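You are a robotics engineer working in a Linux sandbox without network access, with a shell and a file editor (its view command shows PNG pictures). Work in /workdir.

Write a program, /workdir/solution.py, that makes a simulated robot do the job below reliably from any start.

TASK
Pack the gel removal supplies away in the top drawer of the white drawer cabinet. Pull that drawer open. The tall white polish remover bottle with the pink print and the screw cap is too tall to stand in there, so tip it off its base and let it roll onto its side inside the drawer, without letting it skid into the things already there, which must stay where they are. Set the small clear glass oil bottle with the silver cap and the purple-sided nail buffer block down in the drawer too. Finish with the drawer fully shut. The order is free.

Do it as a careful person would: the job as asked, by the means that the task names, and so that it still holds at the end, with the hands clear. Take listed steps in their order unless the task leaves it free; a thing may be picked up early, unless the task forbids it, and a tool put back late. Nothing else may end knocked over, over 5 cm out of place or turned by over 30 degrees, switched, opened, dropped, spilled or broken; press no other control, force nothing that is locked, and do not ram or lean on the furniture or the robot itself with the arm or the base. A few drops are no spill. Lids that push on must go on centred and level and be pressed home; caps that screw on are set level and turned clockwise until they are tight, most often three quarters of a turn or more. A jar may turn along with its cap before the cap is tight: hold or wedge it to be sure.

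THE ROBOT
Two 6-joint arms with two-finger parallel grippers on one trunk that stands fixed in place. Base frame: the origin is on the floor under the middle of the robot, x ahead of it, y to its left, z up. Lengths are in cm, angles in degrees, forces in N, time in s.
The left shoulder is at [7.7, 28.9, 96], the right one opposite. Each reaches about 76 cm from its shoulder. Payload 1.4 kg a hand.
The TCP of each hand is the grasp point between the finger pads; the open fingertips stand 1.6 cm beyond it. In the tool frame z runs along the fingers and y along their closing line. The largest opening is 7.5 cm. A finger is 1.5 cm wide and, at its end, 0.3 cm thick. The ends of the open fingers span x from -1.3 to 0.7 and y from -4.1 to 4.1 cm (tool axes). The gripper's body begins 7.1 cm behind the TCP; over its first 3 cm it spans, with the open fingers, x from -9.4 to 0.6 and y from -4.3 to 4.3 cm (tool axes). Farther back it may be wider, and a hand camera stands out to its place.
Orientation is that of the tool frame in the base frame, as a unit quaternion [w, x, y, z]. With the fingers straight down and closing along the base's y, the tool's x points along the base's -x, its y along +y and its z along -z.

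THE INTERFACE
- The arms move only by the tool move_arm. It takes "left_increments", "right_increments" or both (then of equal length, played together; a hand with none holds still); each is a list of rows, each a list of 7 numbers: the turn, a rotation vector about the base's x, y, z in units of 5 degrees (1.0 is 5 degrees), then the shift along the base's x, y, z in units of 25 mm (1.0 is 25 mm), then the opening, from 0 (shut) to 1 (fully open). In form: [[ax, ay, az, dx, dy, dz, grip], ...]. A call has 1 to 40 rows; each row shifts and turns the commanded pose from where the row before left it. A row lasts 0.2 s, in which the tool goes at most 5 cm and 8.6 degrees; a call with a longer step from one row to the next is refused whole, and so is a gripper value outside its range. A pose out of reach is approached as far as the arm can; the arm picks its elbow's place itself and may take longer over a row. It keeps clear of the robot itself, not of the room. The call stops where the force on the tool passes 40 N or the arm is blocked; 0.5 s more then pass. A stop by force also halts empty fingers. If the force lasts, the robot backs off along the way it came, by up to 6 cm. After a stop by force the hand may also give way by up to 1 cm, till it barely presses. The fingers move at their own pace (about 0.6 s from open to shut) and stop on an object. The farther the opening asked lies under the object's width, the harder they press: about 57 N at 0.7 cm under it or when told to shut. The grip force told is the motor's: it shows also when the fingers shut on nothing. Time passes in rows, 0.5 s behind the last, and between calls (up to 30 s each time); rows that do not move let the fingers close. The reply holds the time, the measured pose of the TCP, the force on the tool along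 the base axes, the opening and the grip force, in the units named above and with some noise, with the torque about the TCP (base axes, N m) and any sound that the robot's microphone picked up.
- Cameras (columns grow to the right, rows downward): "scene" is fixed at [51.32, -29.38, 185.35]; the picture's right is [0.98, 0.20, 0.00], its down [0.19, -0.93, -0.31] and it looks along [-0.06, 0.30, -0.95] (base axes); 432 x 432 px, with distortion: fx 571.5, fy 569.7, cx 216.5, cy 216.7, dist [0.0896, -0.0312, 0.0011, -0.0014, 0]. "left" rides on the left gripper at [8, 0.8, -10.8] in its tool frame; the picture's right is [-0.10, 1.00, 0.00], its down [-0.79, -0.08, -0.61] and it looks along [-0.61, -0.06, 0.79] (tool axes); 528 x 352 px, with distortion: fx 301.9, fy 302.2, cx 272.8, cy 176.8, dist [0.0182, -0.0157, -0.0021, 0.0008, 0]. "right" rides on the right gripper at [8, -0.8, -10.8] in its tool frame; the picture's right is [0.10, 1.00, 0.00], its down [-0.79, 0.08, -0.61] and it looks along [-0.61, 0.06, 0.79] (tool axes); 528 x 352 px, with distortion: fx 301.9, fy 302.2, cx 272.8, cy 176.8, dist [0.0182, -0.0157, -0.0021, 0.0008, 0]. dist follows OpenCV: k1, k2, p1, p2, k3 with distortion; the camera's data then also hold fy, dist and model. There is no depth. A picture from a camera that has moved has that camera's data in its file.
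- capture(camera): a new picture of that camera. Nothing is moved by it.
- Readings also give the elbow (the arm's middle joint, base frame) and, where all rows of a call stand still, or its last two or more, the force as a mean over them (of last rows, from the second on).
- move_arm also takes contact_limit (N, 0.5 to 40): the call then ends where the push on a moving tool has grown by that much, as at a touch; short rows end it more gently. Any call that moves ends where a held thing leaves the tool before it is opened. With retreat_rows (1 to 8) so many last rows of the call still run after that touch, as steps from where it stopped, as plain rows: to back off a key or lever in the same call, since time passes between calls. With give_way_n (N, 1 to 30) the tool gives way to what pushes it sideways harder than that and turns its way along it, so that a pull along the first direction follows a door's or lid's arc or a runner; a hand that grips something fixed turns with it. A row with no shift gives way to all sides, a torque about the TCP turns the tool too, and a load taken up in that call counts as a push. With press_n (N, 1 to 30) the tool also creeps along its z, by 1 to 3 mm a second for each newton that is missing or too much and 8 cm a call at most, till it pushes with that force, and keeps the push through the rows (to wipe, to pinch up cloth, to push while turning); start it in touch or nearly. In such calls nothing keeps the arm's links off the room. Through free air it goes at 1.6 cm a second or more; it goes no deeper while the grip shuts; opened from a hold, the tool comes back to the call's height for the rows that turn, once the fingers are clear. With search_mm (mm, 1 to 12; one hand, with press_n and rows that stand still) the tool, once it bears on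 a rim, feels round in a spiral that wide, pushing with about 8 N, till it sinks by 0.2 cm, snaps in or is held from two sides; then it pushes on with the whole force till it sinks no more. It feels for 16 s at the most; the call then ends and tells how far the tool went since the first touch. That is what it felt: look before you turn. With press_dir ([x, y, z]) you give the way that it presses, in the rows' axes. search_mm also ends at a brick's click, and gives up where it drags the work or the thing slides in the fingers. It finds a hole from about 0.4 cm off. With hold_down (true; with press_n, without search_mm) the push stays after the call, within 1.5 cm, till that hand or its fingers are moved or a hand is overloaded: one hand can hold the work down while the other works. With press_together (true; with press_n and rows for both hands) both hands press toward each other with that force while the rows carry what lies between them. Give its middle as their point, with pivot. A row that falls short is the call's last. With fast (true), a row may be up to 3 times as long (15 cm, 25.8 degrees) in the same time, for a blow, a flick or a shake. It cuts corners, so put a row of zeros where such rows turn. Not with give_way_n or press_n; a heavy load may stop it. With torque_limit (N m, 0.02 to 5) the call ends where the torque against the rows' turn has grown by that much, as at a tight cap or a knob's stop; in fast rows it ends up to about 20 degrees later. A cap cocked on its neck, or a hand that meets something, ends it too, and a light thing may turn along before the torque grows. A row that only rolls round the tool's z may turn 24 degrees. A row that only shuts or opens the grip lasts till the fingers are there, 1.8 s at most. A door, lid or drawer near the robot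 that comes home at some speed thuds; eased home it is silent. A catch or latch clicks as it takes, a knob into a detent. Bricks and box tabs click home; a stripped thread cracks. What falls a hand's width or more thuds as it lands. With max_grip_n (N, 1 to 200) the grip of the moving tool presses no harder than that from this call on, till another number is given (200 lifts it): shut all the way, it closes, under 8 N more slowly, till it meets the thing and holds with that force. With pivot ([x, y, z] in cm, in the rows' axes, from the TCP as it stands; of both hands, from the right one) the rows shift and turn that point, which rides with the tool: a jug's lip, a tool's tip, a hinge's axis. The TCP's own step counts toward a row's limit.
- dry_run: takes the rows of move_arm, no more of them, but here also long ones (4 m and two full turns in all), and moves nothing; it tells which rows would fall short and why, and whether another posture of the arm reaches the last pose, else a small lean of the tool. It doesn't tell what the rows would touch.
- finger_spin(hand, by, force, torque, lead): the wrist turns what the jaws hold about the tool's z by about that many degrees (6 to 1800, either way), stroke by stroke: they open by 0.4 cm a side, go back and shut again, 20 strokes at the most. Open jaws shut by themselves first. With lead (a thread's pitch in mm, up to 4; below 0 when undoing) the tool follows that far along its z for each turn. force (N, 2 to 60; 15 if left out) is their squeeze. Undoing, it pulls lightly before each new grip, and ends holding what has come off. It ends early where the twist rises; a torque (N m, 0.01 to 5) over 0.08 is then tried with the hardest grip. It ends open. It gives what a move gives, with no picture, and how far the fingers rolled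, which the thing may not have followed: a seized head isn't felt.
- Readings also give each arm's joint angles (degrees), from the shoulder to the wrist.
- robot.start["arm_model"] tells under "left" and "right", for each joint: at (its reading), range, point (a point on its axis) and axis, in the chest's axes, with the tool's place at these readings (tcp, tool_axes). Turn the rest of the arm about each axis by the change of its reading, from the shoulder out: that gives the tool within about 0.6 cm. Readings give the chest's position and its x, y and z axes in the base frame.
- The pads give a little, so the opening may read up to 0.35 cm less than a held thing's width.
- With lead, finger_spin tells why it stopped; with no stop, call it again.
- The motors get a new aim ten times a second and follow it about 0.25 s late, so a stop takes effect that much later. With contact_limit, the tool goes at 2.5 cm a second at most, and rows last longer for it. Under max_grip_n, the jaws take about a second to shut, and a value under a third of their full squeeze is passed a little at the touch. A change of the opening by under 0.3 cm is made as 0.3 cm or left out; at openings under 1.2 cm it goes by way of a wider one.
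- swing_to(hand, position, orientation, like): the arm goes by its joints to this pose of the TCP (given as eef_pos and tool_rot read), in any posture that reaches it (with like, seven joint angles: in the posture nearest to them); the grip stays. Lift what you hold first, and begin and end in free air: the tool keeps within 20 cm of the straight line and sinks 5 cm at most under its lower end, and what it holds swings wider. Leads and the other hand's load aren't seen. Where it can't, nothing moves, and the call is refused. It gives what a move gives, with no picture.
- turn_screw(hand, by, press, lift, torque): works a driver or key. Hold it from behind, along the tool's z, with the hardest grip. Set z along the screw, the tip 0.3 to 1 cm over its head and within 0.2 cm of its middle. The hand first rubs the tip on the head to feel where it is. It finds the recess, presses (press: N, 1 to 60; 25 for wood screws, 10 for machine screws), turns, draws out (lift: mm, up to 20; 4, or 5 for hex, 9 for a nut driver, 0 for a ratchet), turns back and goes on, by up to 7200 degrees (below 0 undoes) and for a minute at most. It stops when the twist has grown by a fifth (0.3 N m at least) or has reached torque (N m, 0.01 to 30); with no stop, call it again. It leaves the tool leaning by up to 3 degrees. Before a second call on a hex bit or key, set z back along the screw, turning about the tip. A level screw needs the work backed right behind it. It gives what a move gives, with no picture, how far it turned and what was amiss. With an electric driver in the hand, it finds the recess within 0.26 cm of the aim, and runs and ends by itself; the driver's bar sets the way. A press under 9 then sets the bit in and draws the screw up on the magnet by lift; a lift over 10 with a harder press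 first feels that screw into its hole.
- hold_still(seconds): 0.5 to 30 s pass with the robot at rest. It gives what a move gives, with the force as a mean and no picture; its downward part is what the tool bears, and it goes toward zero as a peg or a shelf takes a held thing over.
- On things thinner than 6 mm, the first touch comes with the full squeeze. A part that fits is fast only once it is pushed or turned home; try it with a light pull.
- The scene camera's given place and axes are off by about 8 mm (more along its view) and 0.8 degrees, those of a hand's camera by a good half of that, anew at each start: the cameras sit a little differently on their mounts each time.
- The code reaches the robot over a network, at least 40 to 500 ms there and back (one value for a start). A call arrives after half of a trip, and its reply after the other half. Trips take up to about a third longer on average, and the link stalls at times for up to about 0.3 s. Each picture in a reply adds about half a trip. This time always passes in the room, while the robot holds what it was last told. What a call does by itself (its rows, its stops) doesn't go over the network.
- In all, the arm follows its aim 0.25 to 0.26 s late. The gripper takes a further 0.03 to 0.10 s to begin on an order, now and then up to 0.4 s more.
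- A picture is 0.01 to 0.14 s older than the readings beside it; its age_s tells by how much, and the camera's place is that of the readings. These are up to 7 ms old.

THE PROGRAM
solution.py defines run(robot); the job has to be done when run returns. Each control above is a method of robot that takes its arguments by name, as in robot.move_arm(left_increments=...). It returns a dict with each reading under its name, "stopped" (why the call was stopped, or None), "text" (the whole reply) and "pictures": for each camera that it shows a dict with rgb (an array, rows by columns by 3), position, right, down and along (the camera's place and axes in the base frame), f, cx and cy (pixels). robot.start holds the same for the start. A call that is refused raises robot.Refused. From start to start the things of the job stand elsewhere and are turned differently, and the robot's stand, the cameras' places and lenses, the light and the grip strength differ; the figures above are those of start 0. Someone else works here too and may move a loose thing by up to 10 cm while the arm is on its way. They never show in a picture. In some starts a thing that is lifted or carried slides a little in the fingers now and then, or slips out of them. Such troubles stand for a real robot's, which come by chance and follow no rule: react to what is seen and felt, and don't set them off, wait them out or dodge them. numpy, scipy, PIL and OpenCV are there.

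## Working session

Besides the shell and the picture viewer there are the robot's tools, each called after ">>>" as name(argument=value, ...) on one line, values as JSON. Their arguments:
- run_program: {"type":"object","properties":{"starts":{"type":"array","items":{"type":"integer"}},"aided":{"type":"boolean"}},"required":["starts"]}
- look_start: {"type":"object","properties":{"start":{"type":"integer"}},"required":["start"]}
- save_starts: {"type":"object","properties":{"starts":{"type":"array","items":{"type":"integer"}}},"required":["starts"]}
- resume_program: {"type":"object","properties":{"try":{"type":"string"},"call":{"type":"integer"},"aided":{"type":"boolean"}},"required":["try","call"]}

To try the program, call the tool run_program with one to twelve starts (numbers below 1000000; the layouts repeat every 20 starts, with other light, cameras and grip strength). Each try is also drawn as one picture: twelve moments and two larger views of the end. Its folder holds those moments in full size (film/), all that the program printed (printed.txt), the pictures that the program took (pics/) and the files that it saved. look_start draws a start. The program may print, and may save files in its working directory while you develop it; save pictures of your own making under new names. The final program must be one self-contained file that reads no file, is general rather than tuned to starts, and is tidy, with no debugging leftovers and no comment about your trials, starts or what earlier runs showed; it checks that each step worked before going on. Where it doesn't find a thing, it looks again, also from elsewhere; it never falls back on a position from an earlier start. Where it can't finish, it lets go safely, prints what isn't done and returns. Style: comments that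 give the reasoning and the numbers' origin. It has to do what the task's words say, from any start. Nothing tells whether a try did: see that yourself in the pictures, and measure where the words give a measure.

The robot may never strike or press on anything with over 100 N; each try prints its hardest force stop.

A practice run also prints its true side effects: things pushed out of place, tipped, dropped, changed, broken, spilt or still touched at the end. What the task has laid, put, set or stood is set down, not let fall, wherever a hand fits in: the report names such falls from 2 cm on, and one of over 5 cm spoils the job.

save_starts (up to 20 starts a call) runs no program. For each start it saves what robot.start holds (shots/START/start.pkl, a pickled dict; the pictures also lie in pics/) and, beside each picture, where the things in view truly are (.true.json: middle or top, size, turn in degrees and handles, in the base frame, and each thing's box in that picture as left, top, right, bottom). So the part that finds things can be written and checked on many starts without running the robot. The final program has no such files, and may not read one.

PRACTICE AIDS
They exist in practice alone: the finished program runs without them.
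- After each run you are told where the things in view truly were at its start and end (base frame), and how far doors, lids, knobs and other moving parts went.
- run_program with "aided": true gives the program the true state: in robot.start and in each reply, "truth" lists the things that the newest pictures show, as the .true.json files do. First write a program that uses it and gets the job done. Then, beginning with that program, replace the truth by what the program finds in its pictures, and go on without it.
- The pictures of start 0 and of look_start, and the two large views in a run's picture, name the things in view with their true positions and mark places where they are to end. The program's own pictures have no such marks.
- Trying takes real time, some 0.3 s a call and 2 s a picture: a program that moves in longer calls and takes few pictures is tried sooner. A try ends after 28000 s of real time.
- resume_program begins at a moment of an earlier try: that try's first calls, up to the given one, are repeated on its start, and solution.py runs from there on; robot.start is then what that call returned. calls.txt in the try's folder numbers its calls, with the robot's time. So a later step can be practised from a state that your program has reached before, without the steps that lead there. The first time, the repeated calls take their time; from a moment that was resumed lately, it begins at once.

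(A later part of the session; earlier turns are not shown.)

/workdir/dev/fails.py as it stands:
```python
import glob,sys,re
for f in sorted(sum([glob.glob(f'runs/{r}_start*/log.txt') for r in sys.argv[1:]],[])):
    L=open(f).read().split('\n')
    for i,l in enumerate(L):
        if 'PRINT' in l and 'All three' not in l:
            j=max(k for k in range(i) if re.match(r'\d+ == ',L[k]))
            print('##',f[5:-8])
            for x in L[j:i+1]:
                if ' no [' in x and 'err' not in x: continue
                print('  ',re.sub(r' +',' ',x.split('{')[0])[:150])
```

>>> run_program(starts=[131,132,133,134,136,137,138,139,140,141,142,175], aided=true)

```text
start 131: the program ran to its end; ended at 556 s after 209 calls; force stops 0; side effects: none; picture: runs/047_start131/film.png
truly, at the start (base frame, cm): top drawer middle [88.5, -28.0, 58.9], slid to 0.0 (shut 0.0, open 41.5); polish remover bottle middle [56.7, 19.3, 82.6], turned -99.0 degrees; cuticle oil bottle middle [53.0, 31.3, 78.6], turned -90.0 degrees; nail buffer middle [45.0, 17.7, 76.6], turned 174.0 degrees; lid middle [56.7, 19.3, 88.7], turned -99.0 degrees; oil brush cap middle [53.0, 31.3, 80.2], turned -90.0 degrees
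truly, at the end (base frame, cm): top drawer middle [88.4, -28.0, 58.9], slid to 0.08 (shut 0.0, open 41.5); polish remover bottle middle [99.2, -25.6, 58.9], turned -97.0 degrees; cuticle oil bottle middle [102.8, -33.8, 59.1], turned -90.0 degrees; nail buffer middle [94.6, -33.7, 57.2], turned 180.0 degrees
truly, parts that move: top drawer slides from 0 (shut) to 415 (open) mm: 0 at the start, 0 to 367.7 on the way, 0.8 at the end; second drawer slides from 0 (shut) to 415 (open) mm: 0 at the start, 0 to 0 on the way, 0 at the end; sanding bit turns from 0 (shut) to 360 (open) degrees: 0 at the start, 0 to 0 on the way, 0 at the end; third drawer slides from 0 (shut) to 415 (open) mm: 0 at the start, 0 to 0 on the way, 0 at the end; fourth drawer slides from 0 (shut) to 415 (open) mm: 0 at the start, 0 to 0 on the way, 0 at the end
oil bottle: the right arm was stopped: stopped in row 11 (right hand): the held thing left the tool; the commanded pose 
All three things are in the drawer, and it is shut.

start 132: the program ran to its end; ended at 402 s after 153 calls; force stops 0; side effects: none; picture: runs/047_start132/film.png
truly, at the start (base frame, cm): top drawer middle [83.5, -18.0, 58.9], slid to 0.0 (shut 0.0, open 41.5); polish remover bottle middle [45.4, 22.2, 82.6], turned -27.0 degrees; cuticle oil bottle middle [53.0, 23.0, 78.6], turned -90.0 degrees; nail buffer middle [50.1, 13.1, 76.6], turned -107.0 degrees; lid middle [45.4, 22.2, 88.7], turned -27.0 degrees; oil brush cap middle [53.0, 23.0, 80.2], turned -90.0 degrees; desk towel middle [69.9, 14.1, 76.3], its own corners [[64.6, 19.6, 76.1], [64.4, 19.1, 76.3], [64.6, 19.0, 76.5], [65.0, 19.4, 76.6]], 28% lying open
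truly, at the end (base frame, cm): top drawer middle [83.5, -18.0, 58.9], slid to 0.0 (shut 0.0, open 41.5); cuticle oil bottle middle [97.6, -21.1, 59.1], turned 93.0 degrees; lint-free wipe middle [68.5, 34.8, 76.1], its own corners [[64.7, 37.4, 76.1], [66.2, 31.5, 76.1], [72.2, 32.1, 76.1], [70.8, 38.0, 76.1]], 100% lying open; lint-free wipe middle [66.9, 26.1, 76.1], its own corners [[64.2, 29.9, 76.1], [63.6, 23.9, 76.2], [69.5, 22.4, 76.1], [70.1, 28.4, 76.2]], 100% lying open; swatch stick middle [70.5, 50.3, 76.5], turned 86.0 degrees
truly, parts that move: top drawer slides from 0 (shut) to 415 (open) mm: 0 at the start, 0 to 362.5 on the way, 0 at the end; second drawer slides from 0 (shut) to 415 (open) mm: 0 at the start, 0 to 0 on the way, 0 at the end; third drawer slides from 0 (shut) to 415 (open) mm: 0 at the start, 0 to 0 on the way, 0 at the end; fourth drawer slides from 0 (shut) to 415 (open) mm: 0 at the start, 0 to 0 on the way, 0 at the end; sanding bit turns from 0 (shut) to 360 (open) degrees: 0 at the start, 0 to 0 on the way, 0 at the end
All three things are in the drawer, and it is shut.

start 133: the program ran to its end; ended at 446 s after 163 calls; force stops 0; side effects: none; picture: runs/047_start133/film.png
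truly, at the start (base frame, cm): top drawer middle [83.5, -8.0, 58.9], slid to 0.0 (shut 0.0, open 41.5); polish remover bottle middle [51.1, 23.0, 82.6], turned 132.0 degrees; cuticle oil bottle middle [51.1, 33.0, 78.6], turned -90.0 degrees; nail buffer middle [38.7, 27.4, 76.6], turned -63.0 degrees; lid middle [51.1, 23.0, 88.7], turned 132.0 degrees; oil brush cap middle [51.1, 33.0, 80.2], turned -90.0 degrees; desk towel middle [69.9, 24.1, 76.3], its own corners [[64.6, 29.6, 76.1], [64.4, 29.1, 76.3], [64.6, 29.0, 76.5], [65.0, 29.5, 76.6]], 28% lying open; lint-free wipe middle [66.9, 36.1, 76.1], its own corners [[64.2, 39.9, 76.1], [63.6, 33.9, 76.2], [69.5, 32.4, 76.1], [70.1, 38.4, 76.2]], 100% lying open
truly, at the end (base frame, cm): top drawer middle [83.4, -8.0, 58.9], slid to 0.04 (shut 0.0, open 41.5); polish remover bottle middle [97.4, -17.3, 58.9], turned 94.0 degrees; cuticle oil bottle middle [86.9, -1.4, 59.1], turned -105.0 degrees; nail buffer middle [88.0, -10.3, 57.2], turned -16.0 degrees; lint-free wipe middle [66.9, 36.1, 76.1], its own corners [[64.2, 39.9, 76.1], [63.6, 33.9, 76.2], [69.5, 32.4, 76.1], [70.1, 38.4, 76.2]], 100% lying open; lint-free wipe middle [68.5, 44.8, 76.1], its own corners [[64.7, 47.4, 76.1], [66.1, 41.5, 76.1], [72.2, 42.2, 76.1], [70.8, 48.0, 76.1]], 100% lying open
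truly, parts that move: top drawer slides from 0 (shut) to 415 (open) mm: 0 at the start, 0 to 362.5 on the way, 0.4 at the end; second drawer slides from 0 (shut) to 415 (open) mm: 0 at the start, 0 to 0 on the way, 0 at the end; third drawer slides from 0 (shut) to 415 (open) mm: 0 at the start, 0 to 0 on the way, 0 at the end; fourth drawer slides from 0 (shut) to 415 (open) mm: 0 at the start, 0 to 0 on the way, 0 at the end; sanding bit turns from 0 (shut) to 360 (open) degrees: 0 at the start, 0 to 0 on the way, 0 at the end
polish remover bottle: it slipped out of the fingers
polish remover bottle: neither arm can bring it to the drawer
polish remover bottle: the planned grip can't be taken where it lies
polish remover bottle: the left arm was stopped: stopped in row 17 (left hand): the held thing left the tool; the comman
All three things are in the drawer, and it is shut.

start 134: the program ran to its end; ended at 349 s after 116 calls; force stops 0; side effects: none; picture: runs/047_start134/film.png
truly, at the start (base frame, cm): top drawer middle [83.5, -8.0, 58.9], slid to 0.0 (shut 0.0, open 41.5); polish remover bottle middle [56.4, 31.3, 82.6], turned 12.0 degrees; cuticle oil bottle middle [48.0, 45.8, 78.6], turned -90.0 degrees; nail buffer middle [40.7, 32.2, 76.6], turned 155.0 degrees; lid middle [56.4, 31.3, 88.7], turned 12.0 degrees; oil brush cap middle [48.0, 45.8, 80.2], turned -90.0 degrees; desk towel middle [69.9, 24.1, 76.3], its own corners [[64.6, 29.6, 76.1], [64.4, 29.1, 76.3], [64.6, 29.0, 76.5], [65.0, 29.5, 76.6]], 28% lying open; lint-free wipe middle [66.9, 36.1, 76.1], its own corners [[64.2, 39.9, 76.1], [63.6, 33.9, 76.2], [69.5, 32.4, 76.1], [70.1, 38.4, 76.2]], 100% lying open
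truly, at the end (base frame, cm): top drawer middle [83.4, -8.0, 58.9], slid to 0.05 (shut 0.0, open 41.5); polish remover bottle middle [95.2, 2.7, 58.9], turned -87.0 degrees; cuticle oil bottle middle [85.1, 0.7, 59.1], turned -87.0 degrees; nail buffer middle [89.6, -5.4, 57.2], turned 151.0 degrees; lint-free wipe middle [66.9, 36.1, 76.1], its own corners [[64.2, 39.9, 76.1], [63.6, 33.9, 76.2], [69.5, 32.4, 76.1], [70.1, 38.4, 76.2]], 100% lying open; lint-free wipe middle [68.5, 44.8, 76.1], its own corners [[64.7, 47.4, 76.1], [66.1, 41.5, 76.1], [72.2, 42.2, 76.1], [70.8, 48.0, 76.1]], 100% lying open
truly, parts that move: top drawer slides from 0 (shut) to 415 (open) mm: 0 at the start, 0 to 358.8 on the way, 0.5 at the end; second drawer slides from 0 (shut) to 415 (open) mm: 0 at the start, 0 to 0 on the way, 0 at the end; third drawer slides from 0 (shut) to 415 (open) mm: 0 at the start, 0 to 0 on the way, 0 at the end; fourth drawer slides from 0 (shut) to 415 (open) mm: 0 at the start, 0 to 0 on the way, 0 at the end; sanding bit turns from 0 (shut) to 360 (open) degrees: 0 at the start, 0 to 0 on the way, 0 at the end
All three things are in the drawer, and it is shut.

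start 136: the program ran to its end; ended at 347 s after 127 calls; force stops 0; side effects: none; picture: runs/047_start136/film.png
truly, at the start (base frame, cm): top drawer middle [83.5, -8.0, 58.9], slid to 0.0 (shut 0.0, open 41.5); polish remover bottle middle [52.9, 22.1, 82.6], turned -143.0 degrees; cuticle oil bottle middle [48.0, 35.6, 78.6], turned -90.0 degrees; nail buffer middle [44.4, 27.8, 76.6], turned 87.0 degrees; lid middle [52.9, 22.1, 88.7], turned -143.0 degrees; oil brush cap middle [48.0, 35.6, 80.2], turned -90.0 degrees
truly, at the end (base frame, cm): top drawer middle [83.5, -8.0, 58.9], slid to 0.0 (shut 0.0, open 41.5); cuticle oil bottle middle [90.0, -9.7, 59.1], turned 121.0 degrees; lint-free wipe middle [66.9, 36.1, 76.1], its own corners [[64.2, 39.9, 76.1], [63.6, 33.9, 76.2], [69.5, 32.4, 76.1], [70.1, 38.4, 76.2]], 100% lying open; lint-free wipe middle [68.5, 44.8, 76.1], its own corners [[64.7, 47.4, 76.1], [66.1, 41.5, 76.1], [72.2, 42.2, 76.1], [70.8, 48.0, 76.1]], 100% lying open
truly, parts that move: top drawer slides from 0 (shut) to 415 (open) mm: 0 at the start, 0 to 362.4 on the way, 0 at the end; second drawer slides from 0 (shut) to 415 (open) mm: 0 at the start, 0 to 0 on the way, 0 at the end; third drawer slides from 0 (shut) to 415 (open) mm: 0 at the start, 0 to 0 on the way, 0 at the end; fourth drawer slides from 0 (shut) to 415 (open) mm: 0 at the start, 0 to 0 on the way, 0 at the end; sanding bit turns from 0 (shut) to 360 (open) degrees: 0 at the start, 0 to 0 on the way, 0 at the end
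oil bottle: it slipped out of the fingers
All three things are in the drawer, and it is shut.

start 137: the program ran to its end; ended at 452 s after 152 calls; force stops 0; side effects: none; picture: runs/047_start137/film.png
truly, at the start (base frame, cm): top drawer middle [83.5, -18.0, 58.9], slid to 0.0 (shut 0.0, open 41.5); polish remover bottle middle [46.6, 27.9, 82.6], turned -12.0 degrees; cuticle oil bottle middle [48.0, 33.9, 78.6], turned -90.0 degrees; nail buffer middle [54.3, 20.5, 76.6], turned -165.0 degrees; lid middle [46.6, 27.9, 88.7], turned -12.0 degrees; oil brush cap middle [48.0, 33.9, 80.2], turned -90.0 degrees
truly, at the end (base frame, cm): top drawer middle [83.5, -18.0, 58.9], slid to 0.0 (shut 0.0, open 41.5); cuticle oil bottle middle [92.7, -25.4, 59.1], turned -179.0 degrees; lint-free wipe middle [68.5, 34.8, 76.1], its own corners [[64.7, 37.4, 76.1], [66.2, 31.5, 76.1], [72.2, 32.1, 76.1], [70.8, 38.0, 76.1]], 100% lying open; lint-free wipe middle [66.9, 26.1, 76.1], its own corners [[64.2, 29.9, 76.1], [63.6, 23.9, 76.2], [69.5, 22.4, 76.1], [70.1, 28.4, 76.2]], 100% lying open
truly, parts that move: top drawer slides from 0 (shut) to 415 (open) mm: 0 at the start, 0 to 362.4 on the way, 0 at the end; second drawer slides from 0 (shut) to 415 (open) mm: 0 at the start, 0 to 0 on the way, 0 at the end; third drawer slides from 0 (shut) to 415 (open) mm: 0 at the start, 0 to 0 on the way, 0 at the end; fourth drawer slides from 0 (shut) to 415 (open) mm: 0 at the start, 0 to 0 on the way, 0 at the end; sanding bit turns from 0 (shut) to 360 (open) degrees: 0 at the start, 0 to 0 on the way, 0 at the end
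All three things are in the drawer, and it is shut.

start 138: the program ran to its end; ended at 451 s after 159 calls; force stops 0; side effects: none; picture: runs/047_start138/film.png
truly, at the start (base frame, cm): top drawer middle [83.5, -18.0, 58.9], slid to 0.0 (shut 0.0, open 41.5); polish remover bottle middle [59.5, 38.7, 82.6], turned 180.0 degrees; cuticle oil bottle middle [48.0, 41.3, 78.6], turned -90.0 degrees; nail buffer middle [50.7, 29.2, 76.6], turned 106.0 degrees; oil brush cap middle [48.0, 41.3, 80.2], turned -90.0 degrees; lid middle [59.5, 38.7, 88.7], turned 180.0 degrees; lint-free wipe middle [66.9, 26.1, 76.1], its own corners [[64.2, 29.9, 76.1], [63.6, 23.9, 76.2], [69.5, 22.4, 76.1], [70.1, 28.4, 76.2]], 100% lying open
truly, at the end (base frame, cm): top drawer middle [83.5, -18.0, 58.9], slid to 0.0 (shut 0.0, open 41.5); cuticle oil bottle middle [91.2, -25.4, 59.1], turned -179.0 degrees; lint-free wipe middle [68.5, 34.8, 76.1], its own corners [[64.7, 37.4, 76.1], [66.2, 31.5, 76.1], [72.2, 32.1, 76.1], [70.8, 38.0, 76.1]], 100% lying open; lint-free wipe middle [66.9, 26.1, 76.1], its own corners [[64.2, 29.9, 76.1], [63.6, 23.9, 76.2], [69.5, 22.4, 76.1], [70.1, 28.4, 76.2]], 100% lying open; swatch stick middle [70.5, 50.3, 76.5], turned 86.0 degrees
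truly, parts that move: top drawer slides from 0 (shut) to 415 (open) mm: 0 at the start, 0 to 356.4 on the way, 0 at the end; second drawer slides from 0 (shut) to 415 (open) mm: 0 at the start, 0 to 0 on the way, 0 at the end; third drawer slides from 0 (shut) to 415 (open) mm: 0 at the start, 0 to 0 on the way, 0 at the end; fourth drawer slides from 0 (shut) to 415 (open) mm: 0 at the start, 0 to 0 on the way, 0 at the end; sanding bit turns from 0 (shut) to 360 (open) degrees: 0 at the start, 0 to 0 on the way, 0 at the end
polish remover bottle: the fingers didn't close on it
All three things are in the drawer, and it is shut.

start 139: the program ran to its end; ended at 345 s after 130 calls; force stops 0; side effects: none; picture: runs/047_start139/film.png
truly, at the start (base frame, cm): top drawer middle [83.5, -18.0, 58.9], slid to 0.0 (shut 0.0, open 41.5); polish remover bottle middle [54.5, 21.0, 82.6], turned -110.0 degrees; cuticle oil bottle middle [44.0, 23.0, 78.6], turned -90.0 degrees; nail buffer middle [42.2, 14.7, 76.6], turned 74.0 degrees; oil brush cap middle [44.0, 23.0, 80.2], turned -90.0 degrees; lid middle [54.5, 21.0, 88.7], turned -110.0 degrees
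truly, at the end (base frame, cm): top drawer middle [83.5, -18.0, 58.9], slid to 0.0 (shut 0.0, open 41.5); polish remover bottle middle [94.5, -12.9, 58.9], turned 90.0 degrees; cuticle oil bottle middle [98.6, -21.1, 59.1], turned 89.0 degrees; lint-free wipe middle [68.5, 34.8, 76.1], its own corners [[64.7, 37.4, 76.1], [66.2, 31.5, 76.1], [72.2, 32.1, 76.1], [70.8, 38.0, 76.1]], 100% lying open; lint-free wipe middle [66.9, 26.1, 76.1], its own corners [[64.2, 29.9, 76.1], [63.6, 23.9, 76.2], [69.5, 22.4, 76.1], [70.1, 28.4, 76.2]], 100% lying open; swatch stick middle [70.5, 50.3, 76.5], turned 86.0 degrees
truly, parts that move: top drawer slides from 0 (shut) to 415 (open) mm: 0 at the start, 0 to 368 on the way, 0 at the end; second drawer slides from 0 (shut) to 415 (open) mm: 0 at the start, 0 to 0 on the way, 0 at the end; third drawer slides from 0 (shut) to 415 (open) mm: 0 at the start, 0 to 0 on the way, 0 at the end; fourth drawer slides from 0 (shut) to 415 (open) mm: 0 at the start, 0 to 0 on the way, 0 at the end; sanding bit turns from 0 (shut) to 360 (open) degrees: 0 at the start, 0 to 0 on the way, 0 at the end
All three things are in the drawer, and it is shut.

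start 140: the program ran to its end; ended at 349 s after 127 calls; force stops 0; side effects: none; picture: runs/047_start140/film.png
truly, at the start (base frame, cm): top drawer middle [83.5, -18.0, 58.9], slid to 0.0 (shut 0.0, open 41.5); polish remover bottle middle [56.3, 26.4, 82.6], turned 173.0 degrees; cuticle oil bottle middle [48.0, 26.7, 78.6], turned -90.0 degrees; nail buffer middle [43.4, 18.3, 76.6], turned -159.0 degrees; oil brush cap middle [48.0, 26.7, 80.2], turned -90.0 degrees; lid middle [56.3, 26.4, 88.7], turned 173.0 degrees
truly, at the end (base frame, cm): top drawer middle [83.5, -18.0, 58.9], slid to 0.0 (shut 0.0, open 41.5); cuticle oil bottle middle [94.7, -16.5, 59.1], turned 90.0 degrees; lint-free wipe middle [68.5, 34.8, 76.1], its own corners [[64.7, 37.4, 76.1], [66.2, 31.5, 76.1], [72.2, 32.1, 76.1], [70.8, 38.0, 76.1]], 100% lying open; lint-free wipe middle [66.9, 26.1, 76.1], its own corners [[64.2, 29.9, 76.1], [63.6, 23.9, 76.2], [69.5, 22.4, 76.1], [70.1, 28.4, 76.2]], 100% lying open; swatch stick middle [70.5, 50.3, 76.5], turned 86.0 degrees
truly, parts that move: top drawer slides from 0 (shut) to 415 (open) mm: 0 at the start, 0 to 365.2 on the way, 0 at the end; second drawer slides from 0 (shut) to 415 (open) mm: 0 at the start, 0 to 0 on the way, 0 at the end; third drawer slides from 0 (shut) to 415 (open) mm: 0 at the start, 0 to 0 on the way, 0 at the end; fourth drawer slides from 0 (shut) to 415 (open) mm: 0 at the start, 0 to 0 on the way, 0 at the end; sanding bit turns from 0 (shut) to 360 (open) degrees: 0 at the start, 0 to 0 on the way, 0 at the end; speed dial turns from 0 (shut) to 270 (open) degrees: 0 at the start, 0 to 0 on the way, 0 at the end
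All three things are in the drawer, and it is shut.

start 141: the program ran to its end; ended at 404 s after 149 calls; force stops 0; side effects: none; picture: runs/047_start141/film.png
truly, at the start (base frame, cm): top drawer middle [83.5, -18.0, 58.9], slid to 0.0 (shut 0.0, open 41.5); polish remover bottle middle [61.9, 33.4, 82.6], turned -100.0 degrees; cuticle oil bottle middle [48.0, 36.8, 78.6], turned -90.0 degrees; nail buffer middle [42.3, 31.9, 76.6], turned 78.0 degrees; oil brush cap middle [48.0, 36.8, 80.2], turned -90.0 degrees
truly, at the end (base frame, cm): top drawer middle [83.5, -18.0, 58.9], slid to 0.0 (shut 0.0, open 41.5); cuticle oil bottle middle [93.9, -23.5, 59.1], turned 76.0 degrees; lint-free wipe middle [68.5, 34.8, 76.1], its own corners [[64.7, 37.4, 76.1], [66.2, 31.5, 76.1], [72.2, 32.1, 76.1], [70.8, 38.0, 76.1]], 100% lying open; lint-free wipe middle [66.9, 26.1, 76.1], its own corners [[64.2, 29.9, 76.1], [63.6, 23.9, 76.2], [69.5, 22.4, 76.1], [70.1, 28.4, 76.2]], 100% lying open
truly, parts that move: top drawer slides from 0 (shut) to 415 (open) mm: 0 at the start, 0 to 362.9 on the way, 0 at the end; second drawer slides from 0 (shut) to 415 (open) mm: 0 at the start, 0 to 0 on the way, 0 at the end; third drawer slides from 0 (shut) to 415 (open) mm: 0 at the start, 0 to 0 on the way, 0 at the end; fourth drawer slides from 0 (shut) to 415 (open) mm: 0 at the start, 0 to 0 on the way, 0 at the end; sanding bit turns from 0 (shut) to 360 (open) degrees: 0 at the start, 0 to 0 on the way, 0 at the end
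All three things are in the drawer, and it is shut.

start 142: the program ran to its end; ended at 556 s after 182 calls; force stops 0; side effects: none; picture: runs/047_start142/film.png
truly, at the start (base frame, cm): top drawer middle [83.5, -13.0, 58.9], slid to 0.0 (shut 0.0, open 41.5); polish remover bottle middle [50.9, 16.7, 82.6], turned -157.0 degrees; cuticle oil bottle middle [48.0, 24.5, 78.6], turned -90.0 degrees; nail buffer middle [38.7, 21.5, 76.6], turned 168.0 degrees; lid middle [50.9, 16.7, 88.7], turned -157.0 degrees; oil brush cap middle [48.0, 24.5, 80.2], turned -90.0 degrees
truly, at the end (base frame, cm): top drawer middle [83.5, -13.0, 58.9], slid to 0.0 (shut 0.0, open 41.5); nail buffer middle [96.7, -11.6, 57.2], turned -133.0 degrees; lint-free wipe middle [66.9, 31.1, 76.1], its own corners [[64.3, 34.9, 76.1], [63.6, 28.9, 76.2], [69.5, 27.4, 76.1], [70.1, 33.4, 76.2]], 100% lying open
truly, parts that move: top drawer slides from 0 (shut) to 415 (open) mm: 0 at the start, 0 to 364.8 on the way, 0 at the end; second drawer slides from 0 (shut) to 415 (open) mm: 0 at the start, 0 to 0 on the way, 0 at the end; third drawer slides from 0 (shut) to 415 (open) mm: 0 at the start, 0 to 0 on the way, 0 at the end; fourth drawer slides from 0 (shut) to 415 (open) mm: 0 at the start, 0 to 0 on the way, 0 at the end; sanding bit turns from 0 (shut) to 360 (open) degrees: 0 at the start, 0 to 0 on the way, 0 at the end
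polish remover bottle: it slipped out of the fingers
nail buffer: it doesn't show as it was
All three things are in the drawer, and it is shut.

start 175: the program ran to its end; ended at 464 s after 163 calls; force stops 0; side effects: none; picture: runs/047_start175/film.png
truly, at the start (base frame, cm): top drawer middle [68.2, 42.8, 58.9], slid to 0.0 (shut 0.0, open 41.5); polish remover bottle middle [37.5, 64.0, 78.4], turned -92.0 degrees; cuticle oil bottle middle [4.1, 56.7, 78.6], turned -45.0 degrees; nail buffer middle [11.7, 53.1, 76.6], turned 94.0 degrees; desk towel middle [36.3, 55.5, 76.3], its own corners [[28.6, 56.3, 76.1], [28.8, 55.7, 76.3], [29.0, 55.9, 76.5], [29.0, 56.6, 76.6]], 27% lying open; lint-free wipe middle [25.3, 62.2, 76.1], its own corners [[20.8, 63.0, 76.1], [24.5, 58.3, 76.2], [29.7, 61.4, 76.1], [26.0, 66.1, 76.2]], 100% lying open; lid middle [43.6, 63.8, 78.4], turned -92.0 degrees; sanding bit middle [33.9, 67.2, 77.6], turned to -23.6 degrees (shut 0.0, open 360.0); oil brush cap middle [4.1, 56.7, 80.2], turned -45.0 degrees; lint-free wipe middle [20.3, 69.5, 76.1], its own corners [[15.8, 68.7, 76.1], [20.9, 65.5, 76.1], [24.8, 70.2, 76.1], [19.6, 73.4, 76.1]], 100% lying open; handpiece rest middle [39.9, 71.9, 76.9], turned -49.0 degrees; nail drill handpiece middle [39.8, 71.9, 77.6], turned -51.0 degrees
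truly, at the end (base frame, cm): top drawer middle [68.2, 42.8, 58.9], slid to 0.0 (shut 0.0, open 41.5); desk towel middle [36.3, 55.5, 76.3], its own corners [[28.6, 56.3, 76.1], [28.8, 55.8, 76.3], [29.0, 55.9, 76.5], [29.0, 56.7, 76.6]], 27% lying open; lint-free wipe middle [25.3, 62.2, 76.1], its own corners [[20.8, 63.0, 76.1], [24.5, 58.3, 76.2], [29.7, 61.4, 76.1], [26.0, 66.1, 76.2]], 100% lying open; sanding bit middle [33.9, 67.2, 77.6], turned to -23.4 degrees (shut 0.0, open 360.0); handpiece rest middle [39.9, 71.9, 76.9], turned -49.0 degrees; nail drill handpiece middle [39.8, 71.9, 77.6], turned -51.0 degrees; lint-free wipe middle [20.3, 69.5, 76.1], its own corners [[15.8, 68.7, 76.1], [20.9, 65.5, 76.1], [24.8, 70.2, 76.1], [19.6, 73.4, 76.1]], 100% lying open
truly, parts that move: top drawer slides from 0 (shut) to 415 (open) mm: 0 at the start, 0 to 352.2 on the way, 0 at the end; sanding bit turns from 0 (shut) to 360 (open) degrees: -23.6 at the start, -23.6 to -23.4 on the way, -23.4 at the end; second drawer slides from 0 (shut) to 415 (open) mm: 0 at the start, 0 to 0 on the way, 0 at the end; third drawer slides from 0 (shut) to 415 (open) mm: 0 at the start, 0 to 0 on the way, 0 at the end; fourth drawer slides from 0 (shut) to 415 (open) mm: 0 at the start, 0 to 0 on the way, 0 at the end; speed dial turns from 0 (shut) to 270 (open) degrees: 0 at the start, 0 to 0 on the way, 0 at the end
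nail buffer: it doesn't show as it was
nail buffer: the left arm was stopped: out of reach
nail buffer: the left arm was stopped: out of reach
All three things are in the drawer, and it is shut.
```

```bash
cd /workdir; python dev/chk.py 047; cut -c1-150 runs/047_start133/log.txt | sed 's/{.*//' | grep -v "contents\|planned in\|  seen" | sed -n '18,95p'
```

```text
47_start131 moved [0. 0. 0.] pol [30.3  2.4] t90 cut [33.9 -5.8] t0 nai [25.7 -5.7] t0 ang -7
47_start132 moved [0. 0. 0.] pol [30.5  6.2] t90 cut [33.6 -3.1] t0 nai [25.6 -5.8] t0 ang 14
47_start133 moved [0. 0. 0.] pol [33.4 -9.3] t90 cut [22.9  6.6] t0 nai [24.  -2.3] t0 ang 5
47_start134 moved [0.1 0.2 0. ] pol [31.2 10.7] t90 cut [21.1  8.7] t0 nai [25.6  2.6] t0 ang 3
47_start136 moved [0. 0. 0.] pol [30.7  9.3] t90 cut [26.  -1.7] t0 nai [22.7  3.3] t0 ang -9
47_start137 moved [0. 0. 0.] pol [30.8 10. ] t90 cut [28.7 -7.4] t0 nai [24.  -1.3] t0 ang 5
47_start138 moved [0. 0. 0.] pol [29.4 11. ] t90 cut [27.2 -7.4] t0 nai [23.2 -0.3] t0 ang 3
47_start139 moved [0. 0. 0.] pol [30.5  5.1] t90 cut [34.6 -3.1] t0 nai [27.3 -4.5] t0 ang 0
47_start140 moved [0. 0. 0.] pol [30.3 11.3] t90 cut [30.7  1.5] t0 nai [28.2 -6.7] t0 ang 9
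47_start141 moved [0. 0. 0.] pol [29.5 11. ] t90 cut [29.9 -5.5] t0 nai [23.4 -1.3] t0 ang 9
47_start142 moved [0. 0. 0.] pol [31.3 11.4] t90 cut [22.3  3.5] t0 nai [32.7  1.4] t0 ang 6
47_start175 moved [0.  0.1 0. ] pol [30.   6.5] t90 cut [25.8 -6.7] t0 nai [32.5 -3.3] t0 ang -15
57 fingers right (0, 30.0) -> 1.12 at [-3.61  0.29 60.65] slack [ 0.   -0.07 -0.14]
69 fingers right (3.6,) -> 3.6 at [-36.8    0.17  60.47] slack [ 0.   -0.07 -0.14]
78 look 4 right at [-27.65   5.16  91.23] z [-0.   -0.01 -1.  ]
78 == done opening cpu 5 pull 36.5 
78 plan polish remover bottle cost 0.2 ('left', array([ 0.07, -0.25, -0.97]), np.float64(4.8), 'lean', 0.0, 'z', 63)
78 == polish remover bottle
90 look 5 left at [-13.91  32.27  92.43] z [ 0.06 -0.25 -0.97]
90    pol 0.63 ok [-12.84  30.78  82.96] h 13.6 yaw -7 sight 1.00 err [0.25 0.18 0.21] tilt 0
94 look 6 left at [-12.87  31.73  88.11] z [ 0.07 -0.25 -0.97]
94    pol 0.61 ok [-12.89  30.66  82.96] h 13.6 yaw -4 sight 1.00 err [0.2  0.06 0.21] tilt 0
103 fingers left (0, 20.0) -> 4.41 at [-13.    30.79  84.05] slack [ 0.04 -0.01  0.14]
105   SEND left stopped in row 6 (left hand): the held thing left the tool; the commanded pose is now the measured one ['stopped in row 6 (left hand):
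105 PRINT polish remover bottle: it slipped out of the fingers
107 == FAILED polish remover bottle cpu 4 pull 36.5 
107 == looking
112 look 7 left at [-31.83  27.24 104.41] z [ 0.33  0.09 -0.94]
112    oil 0.41 ok [-12.83  40.02  79.9 ] h 7.2 yaw -4 sight 1.00 err [ 0.31 -0.58  0.3 ] tilt 0
112    nai 0.26 no [-25.63  35.12  76.29] h 1.3 yaw 25 sight 0.52 err [ 0.08 -0.31 -0.31] tilt 0
112    pol 0.26 no [ 6.89 13.94 63.89] h 13.6 yaw 1 sight 1.00 err [ 30.37 -18.38 -14.51] tilt 90
115 look 8 left at [-34.6   32.8  104.44] z [ 0.34  0.09 -0.94]
115    oil 0.44 ok [-12.72  40.33  79.77] h 7.2 yaw -1 sight 1.00 err [ 0.42 -0.27  0.17] tilt 0
115    nai 0.48 ok [-24.92  35.66  75.66] h 1.3 yaw 109 sight 1.00 err [ 0.79  0.23 -0.94] tilt 0
115    pol 0.25 no [ 6.97 14.02 63.71] h 13.6 yaw -1 sight 1.00 err [ 30.46 -18.3  -14.69] tilt 90
120 look 9 left at [-31.6   54.92 106.01] z [ 0.29  0.17 -0.94]
120    oil 0.47 ok [-13.64  41.94  79.72] h 7.2 yaw -2 sight 0.90 err [-0.49  1.34  0.12] tilt 0
120    nai 0.46 ok [-25.96  36.81  75.99] h 1.3 yaw 110 sight 1.00 err [-0.23  1.39 -0.61] tilt 0
120    pol 0.53 ok [-24.13  33.61  78.11] h 4.8 yaw -159 sight 0.90 err [-0.53  1.48 -0.29] tilt 90
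120 == done looking cpu 7 pull 36.5 
120 plan polish remover bottle cost inf None
120 plan oil bottle cost 0.4 ('left', array([ 0.34, -0.03, -0.94]), np.float64(3.5), 'lean', 0.0, 'z', 60)
120 plan nail buffer cost inf None
120 plan nail buffer cost inf None
120 == oil bottle
126 look 10 left at [-15.5   41.06  87.38] z [ 0.34 -0.03 -0.94]
126    oil 0.50 ok [-13.09  40.79  80.04] h 7.2 yaw -2 sight 1.00 err [0.06 0.18 0.44] tilt 0
130 look 11 left at [-14.53  40.79  82.84] z [ 0.34 -0.01 -0.94]
130    oil 0.48 ok [-12.93  40.82  79.93] h 7.2 yaw -3 sight 1.00 err [0.22 0.22 0.33] tilt 0
138 fingers left (0, 30.0) -> 3.49 at [-12.83  40.74  79.09] slack [-0.2  -0.11 -0.03]
150 touched [ 0.35 -0.35  0.68] F [-7.4, 4.7, 6.8]
153 fingers left (5.890000000000001,) -> 5.87 at [-13.47   5.61  59.92] slack [-0.2  -0.11 -0.03]
159 look 12 left at [-22.79   1.07  90.79] z [-0.02 -0.17 -0.99]
159   PUT oil left meant [-13.61   5.66  60.83] in err [-0.27 -0.55  0.73] tilt 0
159    oil 0.45 ok [-13.23   6.18  60.4 ] h 7.2 yaw -13 sight 1.00 err [ 0.11 -0.02  0.3 ] tilt 0
159 == done oil bottle cpu 8 pull 36.5 
159 plan polish remover bottle cost inf None
159 plan nail buffer cost inf None
159 == polish remover bottle
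159 PRINT polish remover bottle: neither arm can bring it to the drawer
164 == FAILED polish remover bottle cpu 0 pull 36.5 
164 == looking
167 look 13 left at [-36.17  23.41  98.14] z [ 0.13  0.11 -0.99]
167    nai 0.30 no [-25.21  35.39  76.67] h 1.3 yaw 29 sight 1.00 err [ 0.5  -0.04  0.07] tilt 0
167    oil 0.39 ok [-13.45   5.04  60.14] h 7.2 yaw 70 sight 0.74 err [-0.12 -1.16  0.04] tilt 0
167    pol 0.50 ok [-23.54  31.33  78.67] h 4.8 yaw -160 sight 1.00 err [ 0.05 -0.81  0.27] tilt 90
167 == done looking cpu 2 pull 36.5 
167 plan polish remover bottle cost inf None
167 plan nail buffer cost 8.0 ('left', array([ 0.22, -0.6 , -0.77]), np.float64(2.7), 'lean', 0.0, 'z', 57)
167 == nail buffer
178 look 14 left at [-28.75  43.26  84.51] z [ 0.23 -0.6  -0.77]
178    nai 0.50 ok [-25.44  35.49  76.33] h 1.3 yaw 108 sight 1.00 err [ 0.28  0.06 -0.27] tilt 0
178    oil 0.20 no [-12.81   0.09  57.96] h 3.5 yaw 30 sight 1.00 err [ 0.49 -6.12 -2.14] tilt 0
178    pol 0.40 ok [-23.79  32.59  78.47] h 4.8 yaw -159 sight 0.90 err [-0.19  0.46  0.07] tilt 90
182 look 15 left at [-26.5   38.79  80.41] z [ 0.2  -0.62 -0.76]
182    nai 0.50 ok [-25.54  35.27  76.65] h 1.3 yaw 107 sight 1.00 err [ 0.17 -0.16  0.05] tilt 0
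182    oil 0.22 no [-9.45 -8.8  59.75] h 3.5 yaw 19 sight 1.00 err [  3.8  -15.02  -0.35] tilt 0
188 touched [-0.08  0.31  0.41] F [-4.8, 4.7, 9.5]
193 fingers left (0, 8.0) -> 2.23 at [-25.39  36.41  78.05] slack [-0.11 -0.13  0.17]
209 touched [ 0.34 -0.34  0.09] F [-5.6, 6.3, 6.6]
212 fingers left (4.63,) -> 4.62 at [-13.1   -3.21  58.81] slack [-0.11 -0.13  0.17]
225 look 16 right at [-22.34  -3.2   90.48] z [-0.1   0.15 -0.98]
225   PUT nai left meant [-12.1   -3.35  57.31] in err [ 0.09 -0.66  0.11] tilt 0
225    oil 0.47 ok [-13.24   6.64  60.78] h 7.2 yaw 73 sight 1.00 err [0.1  0.43 0.68] tilt 0
225    nai 0.49 ok [-12.07  -2.24  57.08] h 1.3 yaw 164 sight 1.00 err [ 0.12  0.45 -0.12] tilt 0
225 == done nail buffer cpu 9 pull 36.5 
225 plan polish remover bottle cost 6.9 ('right', array([ 0.67,  0.24, -0.71]), np.float64(4.8), 'lean', 0.0, 'z', 63)
225 == polish remover bottle
238 look 17 right at [-29.85  27.45  85.69] z [ 0.66  0.24 -0.71]
238    pol 0.49 ok [-23.6   31.97  78.72] h 4.8 yaw -160 sight 1.00 err [-0.21  0.23  0.32] tilt 90
```

```bash
cd /workdir && cut -c1-150 runs/047_start133/log.txt | sed 's/{.*//' | grep -v "contents\|planned in\|  seen\| no \[" | awk '$1>=238' | head -60; python dev/fails.py 047 2>&1 | cut -c1-170 | awk '/^## /{p=($2 ~ /175|138|131/)} p' | grep -v " no \[" | head -60
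```

```text
238 look 17 right at [-29.85  27.45  85.69] z [ 0.66  0.24 -0.71]
238    pol 0.49 ok [-23.6   31.97  78.72] h 4.8 yaw -160 sight 1.00 err [-0.21  0.23  0.32] tilt 90
238 PRINT polish remover bottle: the planned grip can't be taken where it lies
241 == FAILED polish remover bottle cpu 1 pull 36.5 
241 plan polish remover bottle cost 7.1 ('left', array([ 0.4 ,  0.14, -0.91]), np.float64(4.8), 'lean', 0, 'z', 83)
241 == polish remover bottle
256 look 18 left at [-28.29  30.21  86.74] z [ 0.39  0.14 -0.91]
256    pol 0.54 ok [-23.58  31.43  78.69] h 4.8 yaw -160 sight 1.00 err [-0.19 -0.31  0.29] tilt 90
259 look 19 left at [-26.45  30.44  82.7 ] z [ 0.39  0.15 -0.91]
259    pol 0.54 ok [-23.52  31.66  78.68] h 4.8 yaw -160 sight 1.00 err [-0.13 -0.08  0.28] tilt 90
267 fingers left (0, 20.0) -> 4.35 at [-24.57  31.21  79.32] slack [-0.02 -0.12  0.13]
274   SEND left stopped in row 17 (left hand): the held thing left the tool; the commanded pose is now the measured one ['heard: thud', 'stopped in ro
274 PRINT polish remover bottle: the left arm was stopped: stopped in row 17 (left hand): the held thing left the tool; the commanded pose is now the 
278 == FAILED polish remover bottle cpu 5 pull 36.5 
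278 == looking
282 look 20 left at [-40.52  27.4   96.86] z [ 0.49  0.13 -0.86]
282    oil 0.41 ok [-14.07   5.44  60.25] h 7.2 yaw 72 sight 0.86 err [-0.74 -0.75  0.15] tilt 0
282    pol 0.51 ok [-25.7   29.68  78.73] h 4.8 yaw -47 sight 1.00 err [-0.42 -0.95  0.33] tilt 89
282 == done looking cpu 2 pull 36.5 
282 plan polish remover bottle cost 6.9 ('left', array([-0.12,  0.13, -0.98]), np.float64(4.8), 'lean', 0, 'z', 83)
282 == polish remover bottle
294 look 21 left at [-23.95  27.77  87.54] z [-0.12  0.13 -0.98]
294    oil 0.48 ok [-14.31   6.34  60.14] h 7.2 yaw -12 sight 1.00 err [-0.97  0.14  0.04] tilt 0
294    nai 0.38 ok [-13.5   -2.46  57.04] h 1.3 yaw 163 sight 0.75 err [-1.32  0.24 -0.16] tilt 0
294    pol 0.48 ok [-25.4   30.5   78.33] h 4.8 yaw -49 sight 0.74 err [-0.11 -0.12 -0.07] tilt 89
298 look 22 left at [-24.14  29.26  82.78] z [-0.12  0.13 -0.98]
298    oil 0.51 ok [-14.39   6.62  60.17] h 7.2 yaw 72 sight 1.00 err [-1.05  0.42  0.07] tilt 0
298    pol 0.49 ok [-25.52  30.65  78.44] h 4.8 yaw -49 sight 0.77 err [-0.23  0.02  0.04] tilt 89
306 fingers left (0, 20.0) -> 4.27 at [-24.97  29.8   78.69] slack [-0.03 -0.08  0.02]
320 touched [0.14 0.02 0.29] F [-2.5, 1.2, 3.6]
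322 fingers left (6.67,) -> 6.65 at [-21.62  29.16  84.11] slack [-0.03 -0.08  0.02]
324 == done polish remover bottle cpu 5 pull 36.5 
324 plan polish remover bottle cost 4.7 ('right', array([ 0.5 ,  0.5 , -0.71]), np.float64(4.8), 'lean', 0.0, 'z', 63)
324 == polish remover bottle
351 look 23 right at [-25.57  24.57  90.  ] z [ 0.5   0.49 -0.71]
351   PUT pol left meant [-21.34  29.32  83.1 ] desk err [-1.16 -0.64  0.35] tilt 0
351    pol 0.47 ok [-20.36  30.13  83.3 ] h 13.6 yaw -3 sight 0.93 err [-0.18  0.18  0.55] tilt 0
354 look 24 right at [-22.27  28.09  87.53] z [ 0.51  0.5  -0.7 ]
354    pol 0.44 ok [-20.12  29.97  83.3 ] h 13.6 yaw -5 sight 0.85 err [0.06 0.01 0.55] tilt 0
360 fingers right (0, 20.0) -> 4.4 at [-20.15  29.84  84.18] slack [-0.1   0.22 -0.01]
373 touched [0.27 0.14 0.22] F [-5.1, -0.6, 3.7]
376 fingers right (6.800000000000001,) -> 6.79 at [-10.66  -9.01  64.48] slack [-0.1   0.22 -0.01]
378 == done polish remover bottle cpu 3 pull 36.5 
378 == polish remover bottle
383 look 25 right at [-18.05  -8.72  73.03] z [ 0.37 -0.   -0.93]
383   PUT pol right meant [-10.68  -8.86  63.57] in err [-0.13 -0.08  0.22] tilt 0
383    oil 0.48 ok [-13.51   6.04  60.36] h 7.2 yaw -13 sight 1.00 err [-0.17 -0.16  0.26] tilt 0
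383    nai 0.57 ok [-12.12  -2.59  56.93] h 1.3 yaw 163 sight 1.00 err [ 0.07  0.1  -0.27] tilt 0
383    pol 0.51 ok [-10.84  -8.65  63.46] h 13.6 yaw -4 sight 1.00 err [-0.3   0.13  0.11] tilt 0
389 fingers right (1.7,) -> 1.69 at [-17.91  -8.65  73.04] slack [-0.15  0.12  0.03]
396   SEND right None ['heard: thud'] at [-6.74 -8.67 69.04]
401 look 26 right at [-21.71  -3.96  93.67] z [-0.04  0.17 -0.98]
401    oil 0.48 ok [-13.21   6.7   60.66] h 7.2 yaw 73 sight 1.00 err [0.13 0.49 0.56] tilt 0
401    nai 0.50 ok [-12.12  -2.19  57.14] h 1.3 yaw 164 sight 1.00 err [ 0.07  0.5  -0.06] tilt 0
401    pol 0.53 ok [-2.5  -9.24 58.88] h 4.8 yaw 4 sight 1.00 err [ 0.24  0.4  -0.02] tilt 90
401 == done polish remover bottle cpu 5 pull 36.5 
401 == shutting
415 fingers right (0, 30.0) -> 1.11 at [-36.67   0.32  60.47] slack [-0.15  0.16  0.01]
427   SEND right None ['heard: click'] at [ 0.53  0.21 60.28]
427 crept True ['-4.8/16/5.18', '-4.2/10/4.67', '-3.4/17/3.82', '-2.8/11/3.24', '-1.9/17/2.34', '-1.4/12/1.82', '0.1/9/0.26', '0.5/13/-0.0!']
## 047_start131
   381 == oil bottle
   390 look 22 right at [-23.99 30.43 85.96] z [ 0.29 0.5 -0.82]
   390 PUT oil left meant [-21.46 34.91 79.53] desk err [ 0.06 -0.25 -0.07] tilt 0
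   390 oil 0.44 ok [-21.33 35.84 79.7 ] h 7.2 yaw 61 sight 1.00 err [0.19 0.67 0.1 ] tilt 0
   393 look 23 right at [-22.47 33.83 82.1 ] z [ 0.28 0.5 -0.82]
   393 oil 0.42 ok [-21.37 35.81 79.74] h 7.2 yaw 61 sight 1.00 err [0.16 0.65 0.14] tilt 0
   399 fingers right (0, 30.0) -> 3.47 at [-21.11 35.98 78.93] slack [-0.07 -0.07 -0.02]
   407 SEND right stopped in row 11 (right hand): the held thing left the tool; the commanded pose is now the measured one ['stopped in row 11 (right han
   407 PRINT oil bottle: the right arm was stopped: stopped in row 11 (right hand): the held thing left the tool; the commanded pose is now the measured 
## 047_start138
   86 == polish remover bottle
   94 look 6 left at [-7.68 59.57 91.59] z [ 0.4 -0.4 -0.82]
   94 nai 0.64 ok [-12.9 46.79 76.51] h 1.3 yaw 104 sight 0.96 err [-0.14 -0.57 -0.09] tilt 0
   94 pol 0.54 ok [-3.78 56.24 82.66] h 13.6 yaw 7 sight 0.90 err [ 0.16 -0.6 -0.09] tilt 0
   98 look 7 left at [-5.63 57.91 87. ] z [ 0.39 -0.41 -0.82]
   98 nai 0.64 ok [-12.91 46.73 76.46] h 1.3 yaw 103 sight 1.00 err [-0.15 -0.63 -0.14] tilt 0
   98 pol 0.52 ok [-3.87 56.44 82.73] h 13.6 yaw 6 sight 0.95 err [ 0.08 -0.41 -0.02] tilt 0
   109 fingers left (0, 20.0) -> 4.22 at [-3.6 56.46 84.02] slack [ 0.15 0.01 -0. ]
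   111 fingers left (7.5,) -> 7.49 at [-3.6 56.58 84.02] slack [ 0.15 0.01 -0. ]
   111 PRINT polish remover bottle: the fingers didn't close on it
## 047_start175
   202 == nail buffer
   218 look 12 left at [-12.35 50.82 86.82] z [ 0.01 -0. -1. ]
   218 nai 0.63 ok [-12.53 49.98 77.08] h 1.3 yaw 91 sight 1.00 err [-1.36 2.07 0.48] tilt 0
   223 look 13 left at [-12.81 50.01 81.89] z [ 0. -0.01 -1. ]
   223 PRINT nail buffer: it doesn't show as it was
## 047_start175
   230 == nail buffer
   249 look 15 left at [-23.95 55.2 86.44] z [ 0.26 -0.03 -0.97]
   249 oil 0.38 ok [-17.37 57.62 80.55] h 7.2 yaw 42 sight 1.00 err [-2.56 0.56 0.95] tilt 0
   249 nai 0.48 ok [-24.24 53.07 76.8 ] h 1.3 yaw 84 sight 1.00 err [-3.1 0.9 0.2] tilt 0
   254 look 16 left at [-24.96 53.84 81.96] z [ 0.26 -0.03 -0.96]
   254 oil 0.35 ok [-17.27 57.82 80.14] h 7.2 yaw 41 sight 1.00 err [-2.63 0.77 0.54] tilt 0
   254 nai 0.50 ok [-24.25 52.89 77.12] h 1.3 yaw 84 sight 1.00 err [-2.98 0.77 0.52] tilt 0
   257 SEND left out of reach ["left hand out of reach, approached as far as the arm can: row 2 (row 2: the arm would meet the robot's body; short by 0.5
   257 PRINT nail buffer: the left arm was stopped: out of reach
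## 047_start175
   307 == nail buffer
   321 look 20 left at [-21.18 51.42 86.4 ] z [-0.24 0.03 -0.97]
   321 nai 0.48 ok [-23.64 53.19 76.83] h 1.3 yaw 84 sight 1.00 err [-2.75 1.41 0.23] tilt 0
   324 SEND left out of reach ["left hand out of reach, approached as far as the arm can: row 6 (row 6: the arm would meet the robot's body; short by 0.4
   324 PRINT nail buffer: the left arm was stopped: out of reach
```

```bash
cd /workdir && for r in 033 034 035 036 037 038 039 043 045 046 047; do n=$(ls -d runs/${r}_start* 2>/dev/null | wc -l); echo -n "$r ($n runs): "; for d in runs/${r}_start*; do [ -f $d/log.txt ] && grep -h "SEND.*held thing left" $d/log.txt | awk -v d=${d#*start} '{printf "%s:%s%s ", d, substr($3,1,1), $7}'; done; echo; done; cut -c1-250 runs/047_start175/log.txt | grep -n "SEND.*reach\|mounts\|seen\|room" | head -12; grep "SEND.*reach" runs/047_start175/log.txt | sed 's/.*\] at/at/'
```

```text
033 (5 runs): 
034 (6 runs): 
035 (12 runs): 66:r6 
036 (12 runs): 78:l22 83:l7 83:l7 
037 (1 runs): 
038 (12 runs): 
039 (12 runs): 108:r9 
043 (12 runs): 101:l1 107:r1 107:r1 107:r1 107:r1 107:r1 107:r1 109:l6 116:r12 155:l7 
045 (3 runs): 
046 (12 runs): 120:r7 120:r7 120:r6 124:l6 126:l2 
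047 (12 runs): 131:r11 133:l6 133:l17 136:l6 142:l6 
1:0 mounts [array([0.13, 0.04, 0.58]), array([-0.18, -0.41, -0.02])]
3:0   room 0.46 (array([53.94, 28.59,  0.  ]), 44.32351624078384)
5:9   seen 0.52 [ 1.74 -2.58  0.47] [-0.61 -1.31 -5.2 ] pull 0.0 true handle [ 0.62 -0.03 60.7 ] 0.0
7:21   seen 0.45 [0.94 1.23 0.95] [ 2.08 -0.09 -3.05] pull -0.0 true handle [ 1.03  0.83 60.7 ] 0.0
21:51   seen 0.39 [ 0.   -0.99  0.55] [ 0.21 -0.08 -0.17] pull -0.0 true handle [ 0.02 -0.24 60.7 ] 0.0
28:97   seen 0.54 [ 0.73 -0.94  0.4 ] [-0.82 -0.57 -1.93] pull 35.3 true handle [-34.51   0.05  60.7 ] 35.22
63:202   seen 0.43 [ 0.66 -0.63  0.14] [ 0.01 -1.54 -1.97] pull 35.3 true handle [-34.51   0.05  60.7 ] 35.21
98:257   SEND left out of reach ["left hand out of reach, approached as far as the arm can: row 2 (row 2: the arm would meet the robot's body; short by 0.5 cm and 0.0 degrees)"] at [-24.93  53.83  81.93]
117:307   seen 0.51 [ 0.68 -0.73  0.3 ] [-0.03 -1.44 -2.26] pull 35.3 true handle [-34.51   0.05  60.7 ] 35.21
127:324   SEND left out of reach ["left hand out of reach, approached as far as the arm can: row 6 (row 6: the arm would meet the robot's body; short by 0.4 cm and 0.0 degrees)"] at [-22.4   51.85  82.4 ]
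156:417   seen 0.43 [ 0.66 -0.29  0.16] [ 0.29 -1.22 -2.34] pull 35.3 true handle [-34.36   0.06  60.7 ] 35.09
170:458   seen 0.52 [ 0.18 -0.54  0.3 ] [ 0.02  0.18 -0.07] pull -0.0 true handle [ 0.71  0.47 60.7 ] 0.0
at [-24.93  53.83  81.93]
at [-22.4   51.85  82.4 ]
```

```bash
cd /workdir && for r in 030 031 032 033 034 035 036 038 039 043 046 047; do n=$(ls -d runs/${r}_start* 2>/dev/null | wc -l); echo -n "$r ($n): "; for d in runs/${r}_start*; do grep -h "slipped\|held thing" $d/printed.txt 2>/dev/null | awk -v d=${d#*start} '{printf "%s:%s ", d, substr($1,1,3)}'; done; echo; done; cut -c1-150 runs/047_start175/log.txt | sed 's/{.*//' | grep -v "contents\|planned in\|  seen\| no \[" | awk '$1>=223 && $1<420' | grep "plan\|==\|fingers"
```

```text
030 (10): 54:nai 
031 (1): 
032 (12): 
033 (5): 
034 (6): 
035 (12): 66:nai 
036 (12): 78:pol 83:pol 
038 (12): 
039 (12): 108:oil 
043 (12): 101:oil 109:oil 116:oil 155:pol 
046 (12): 120:nai 120:nai 120:oil 124:oil 126:nai 
047 (12): 131:oil 133:pol 133:pol 136:oil 142:pol 
227 == FAILED nail buffer cpu 4 pull 35.3 
227 == looking
230 == done looking cpu 3 pull 35.3 
230 plan oil bottle cost 0.0 ('left', array([ 0.,  0., -1.]), np.float64(3.5), 'lean', 0.0, 'z', 60)
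230 plan nail buffer cost 3.0 ('left', array([ 0.26, -0.03, -0.97]), np.float64(3.6), 'lean', 0.0, 'z', 57)
230 plan nail buffer cost 4.9 ('left', array([-0.26,  0.03, -0.97]), np.float64(3.6), 'lean', 0.0, 'z', 57)
230 plan oil bottle cost 0.0 ('left', array([ 0.,  0., -1.]), np.float64(3.5), 'lean', 0.0, 'z', 60)
230 == nail buffer
259 == FAILED nail buffer cpu 3 pull 35.3 
259 plan oil bottle cost 0.0 ('left', array([ 0.,  0., -1.]), np.float64(3.5), 'lean', 0.0, 'z', 60)
259 plan nail buffer cost inf None
259 plan nail buffer cost 8.9 ('left', array([-0.04, -0.34, -0.94]), np.float64(2.7), 'lean', 0, 'z', 77)
259 == oil bottle
282 fingers left (0, 30.0) -> 3.48 at [-16.21  58.35  79.55] slack [-0.13  0.27  0.25]
301 fingers left (5.88,) -> 5.88 at [-9.52 -6.29 59.69] slack [-0.13  0.27  0.25]
307 == done oil bottle cpu 8 pull 35.3 
307 plan nail buffer cost 5.8 ('left', array([-0.26,  0.03, -0.97]), np.float64(3.6), 'lean', 0.0, 'z', 57)
307 == nail buffer
326 == FAILED nail buffer cpu 1 pull 35.3 
326 plan nail buffer cost 7.2 ('left', array([-0.03, -0.34, -0.94]), np.float64(2.7), 'lean', 0, 'z', 77)
326 == nail buffer
351 fingers left (0, 8.0) -> 2.1 at [-23.63  53.13  77.88] slack [0.11 0.32 0.3 ]
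367 fingers left (4.5,) -> 4.5 at [-11.89  27.69  77.77] slack [0.11 0.32 0.3 ]
370 == done nail buffer cpu 3 pull 35.3 
370 plan nail buffer cost 2.5 ('left', array([-0.  ,  0.42, -0.91]), np.float64(2.7), 'lean', 0.0, 'z', 57)
370 == nail buffer
390 fingers left (0, 8.0) -> 2.28 at [-12.64  26.51  78.12] slack [0.21 0.28 0.44]
409 fingers left (4.68,) -> 4.62 at [-2.3  -2.54 58.98] slack [0.21 0.28 0.44]
417 == done nail buffer cpu 7 pull 35.3 
417 == shutting
```

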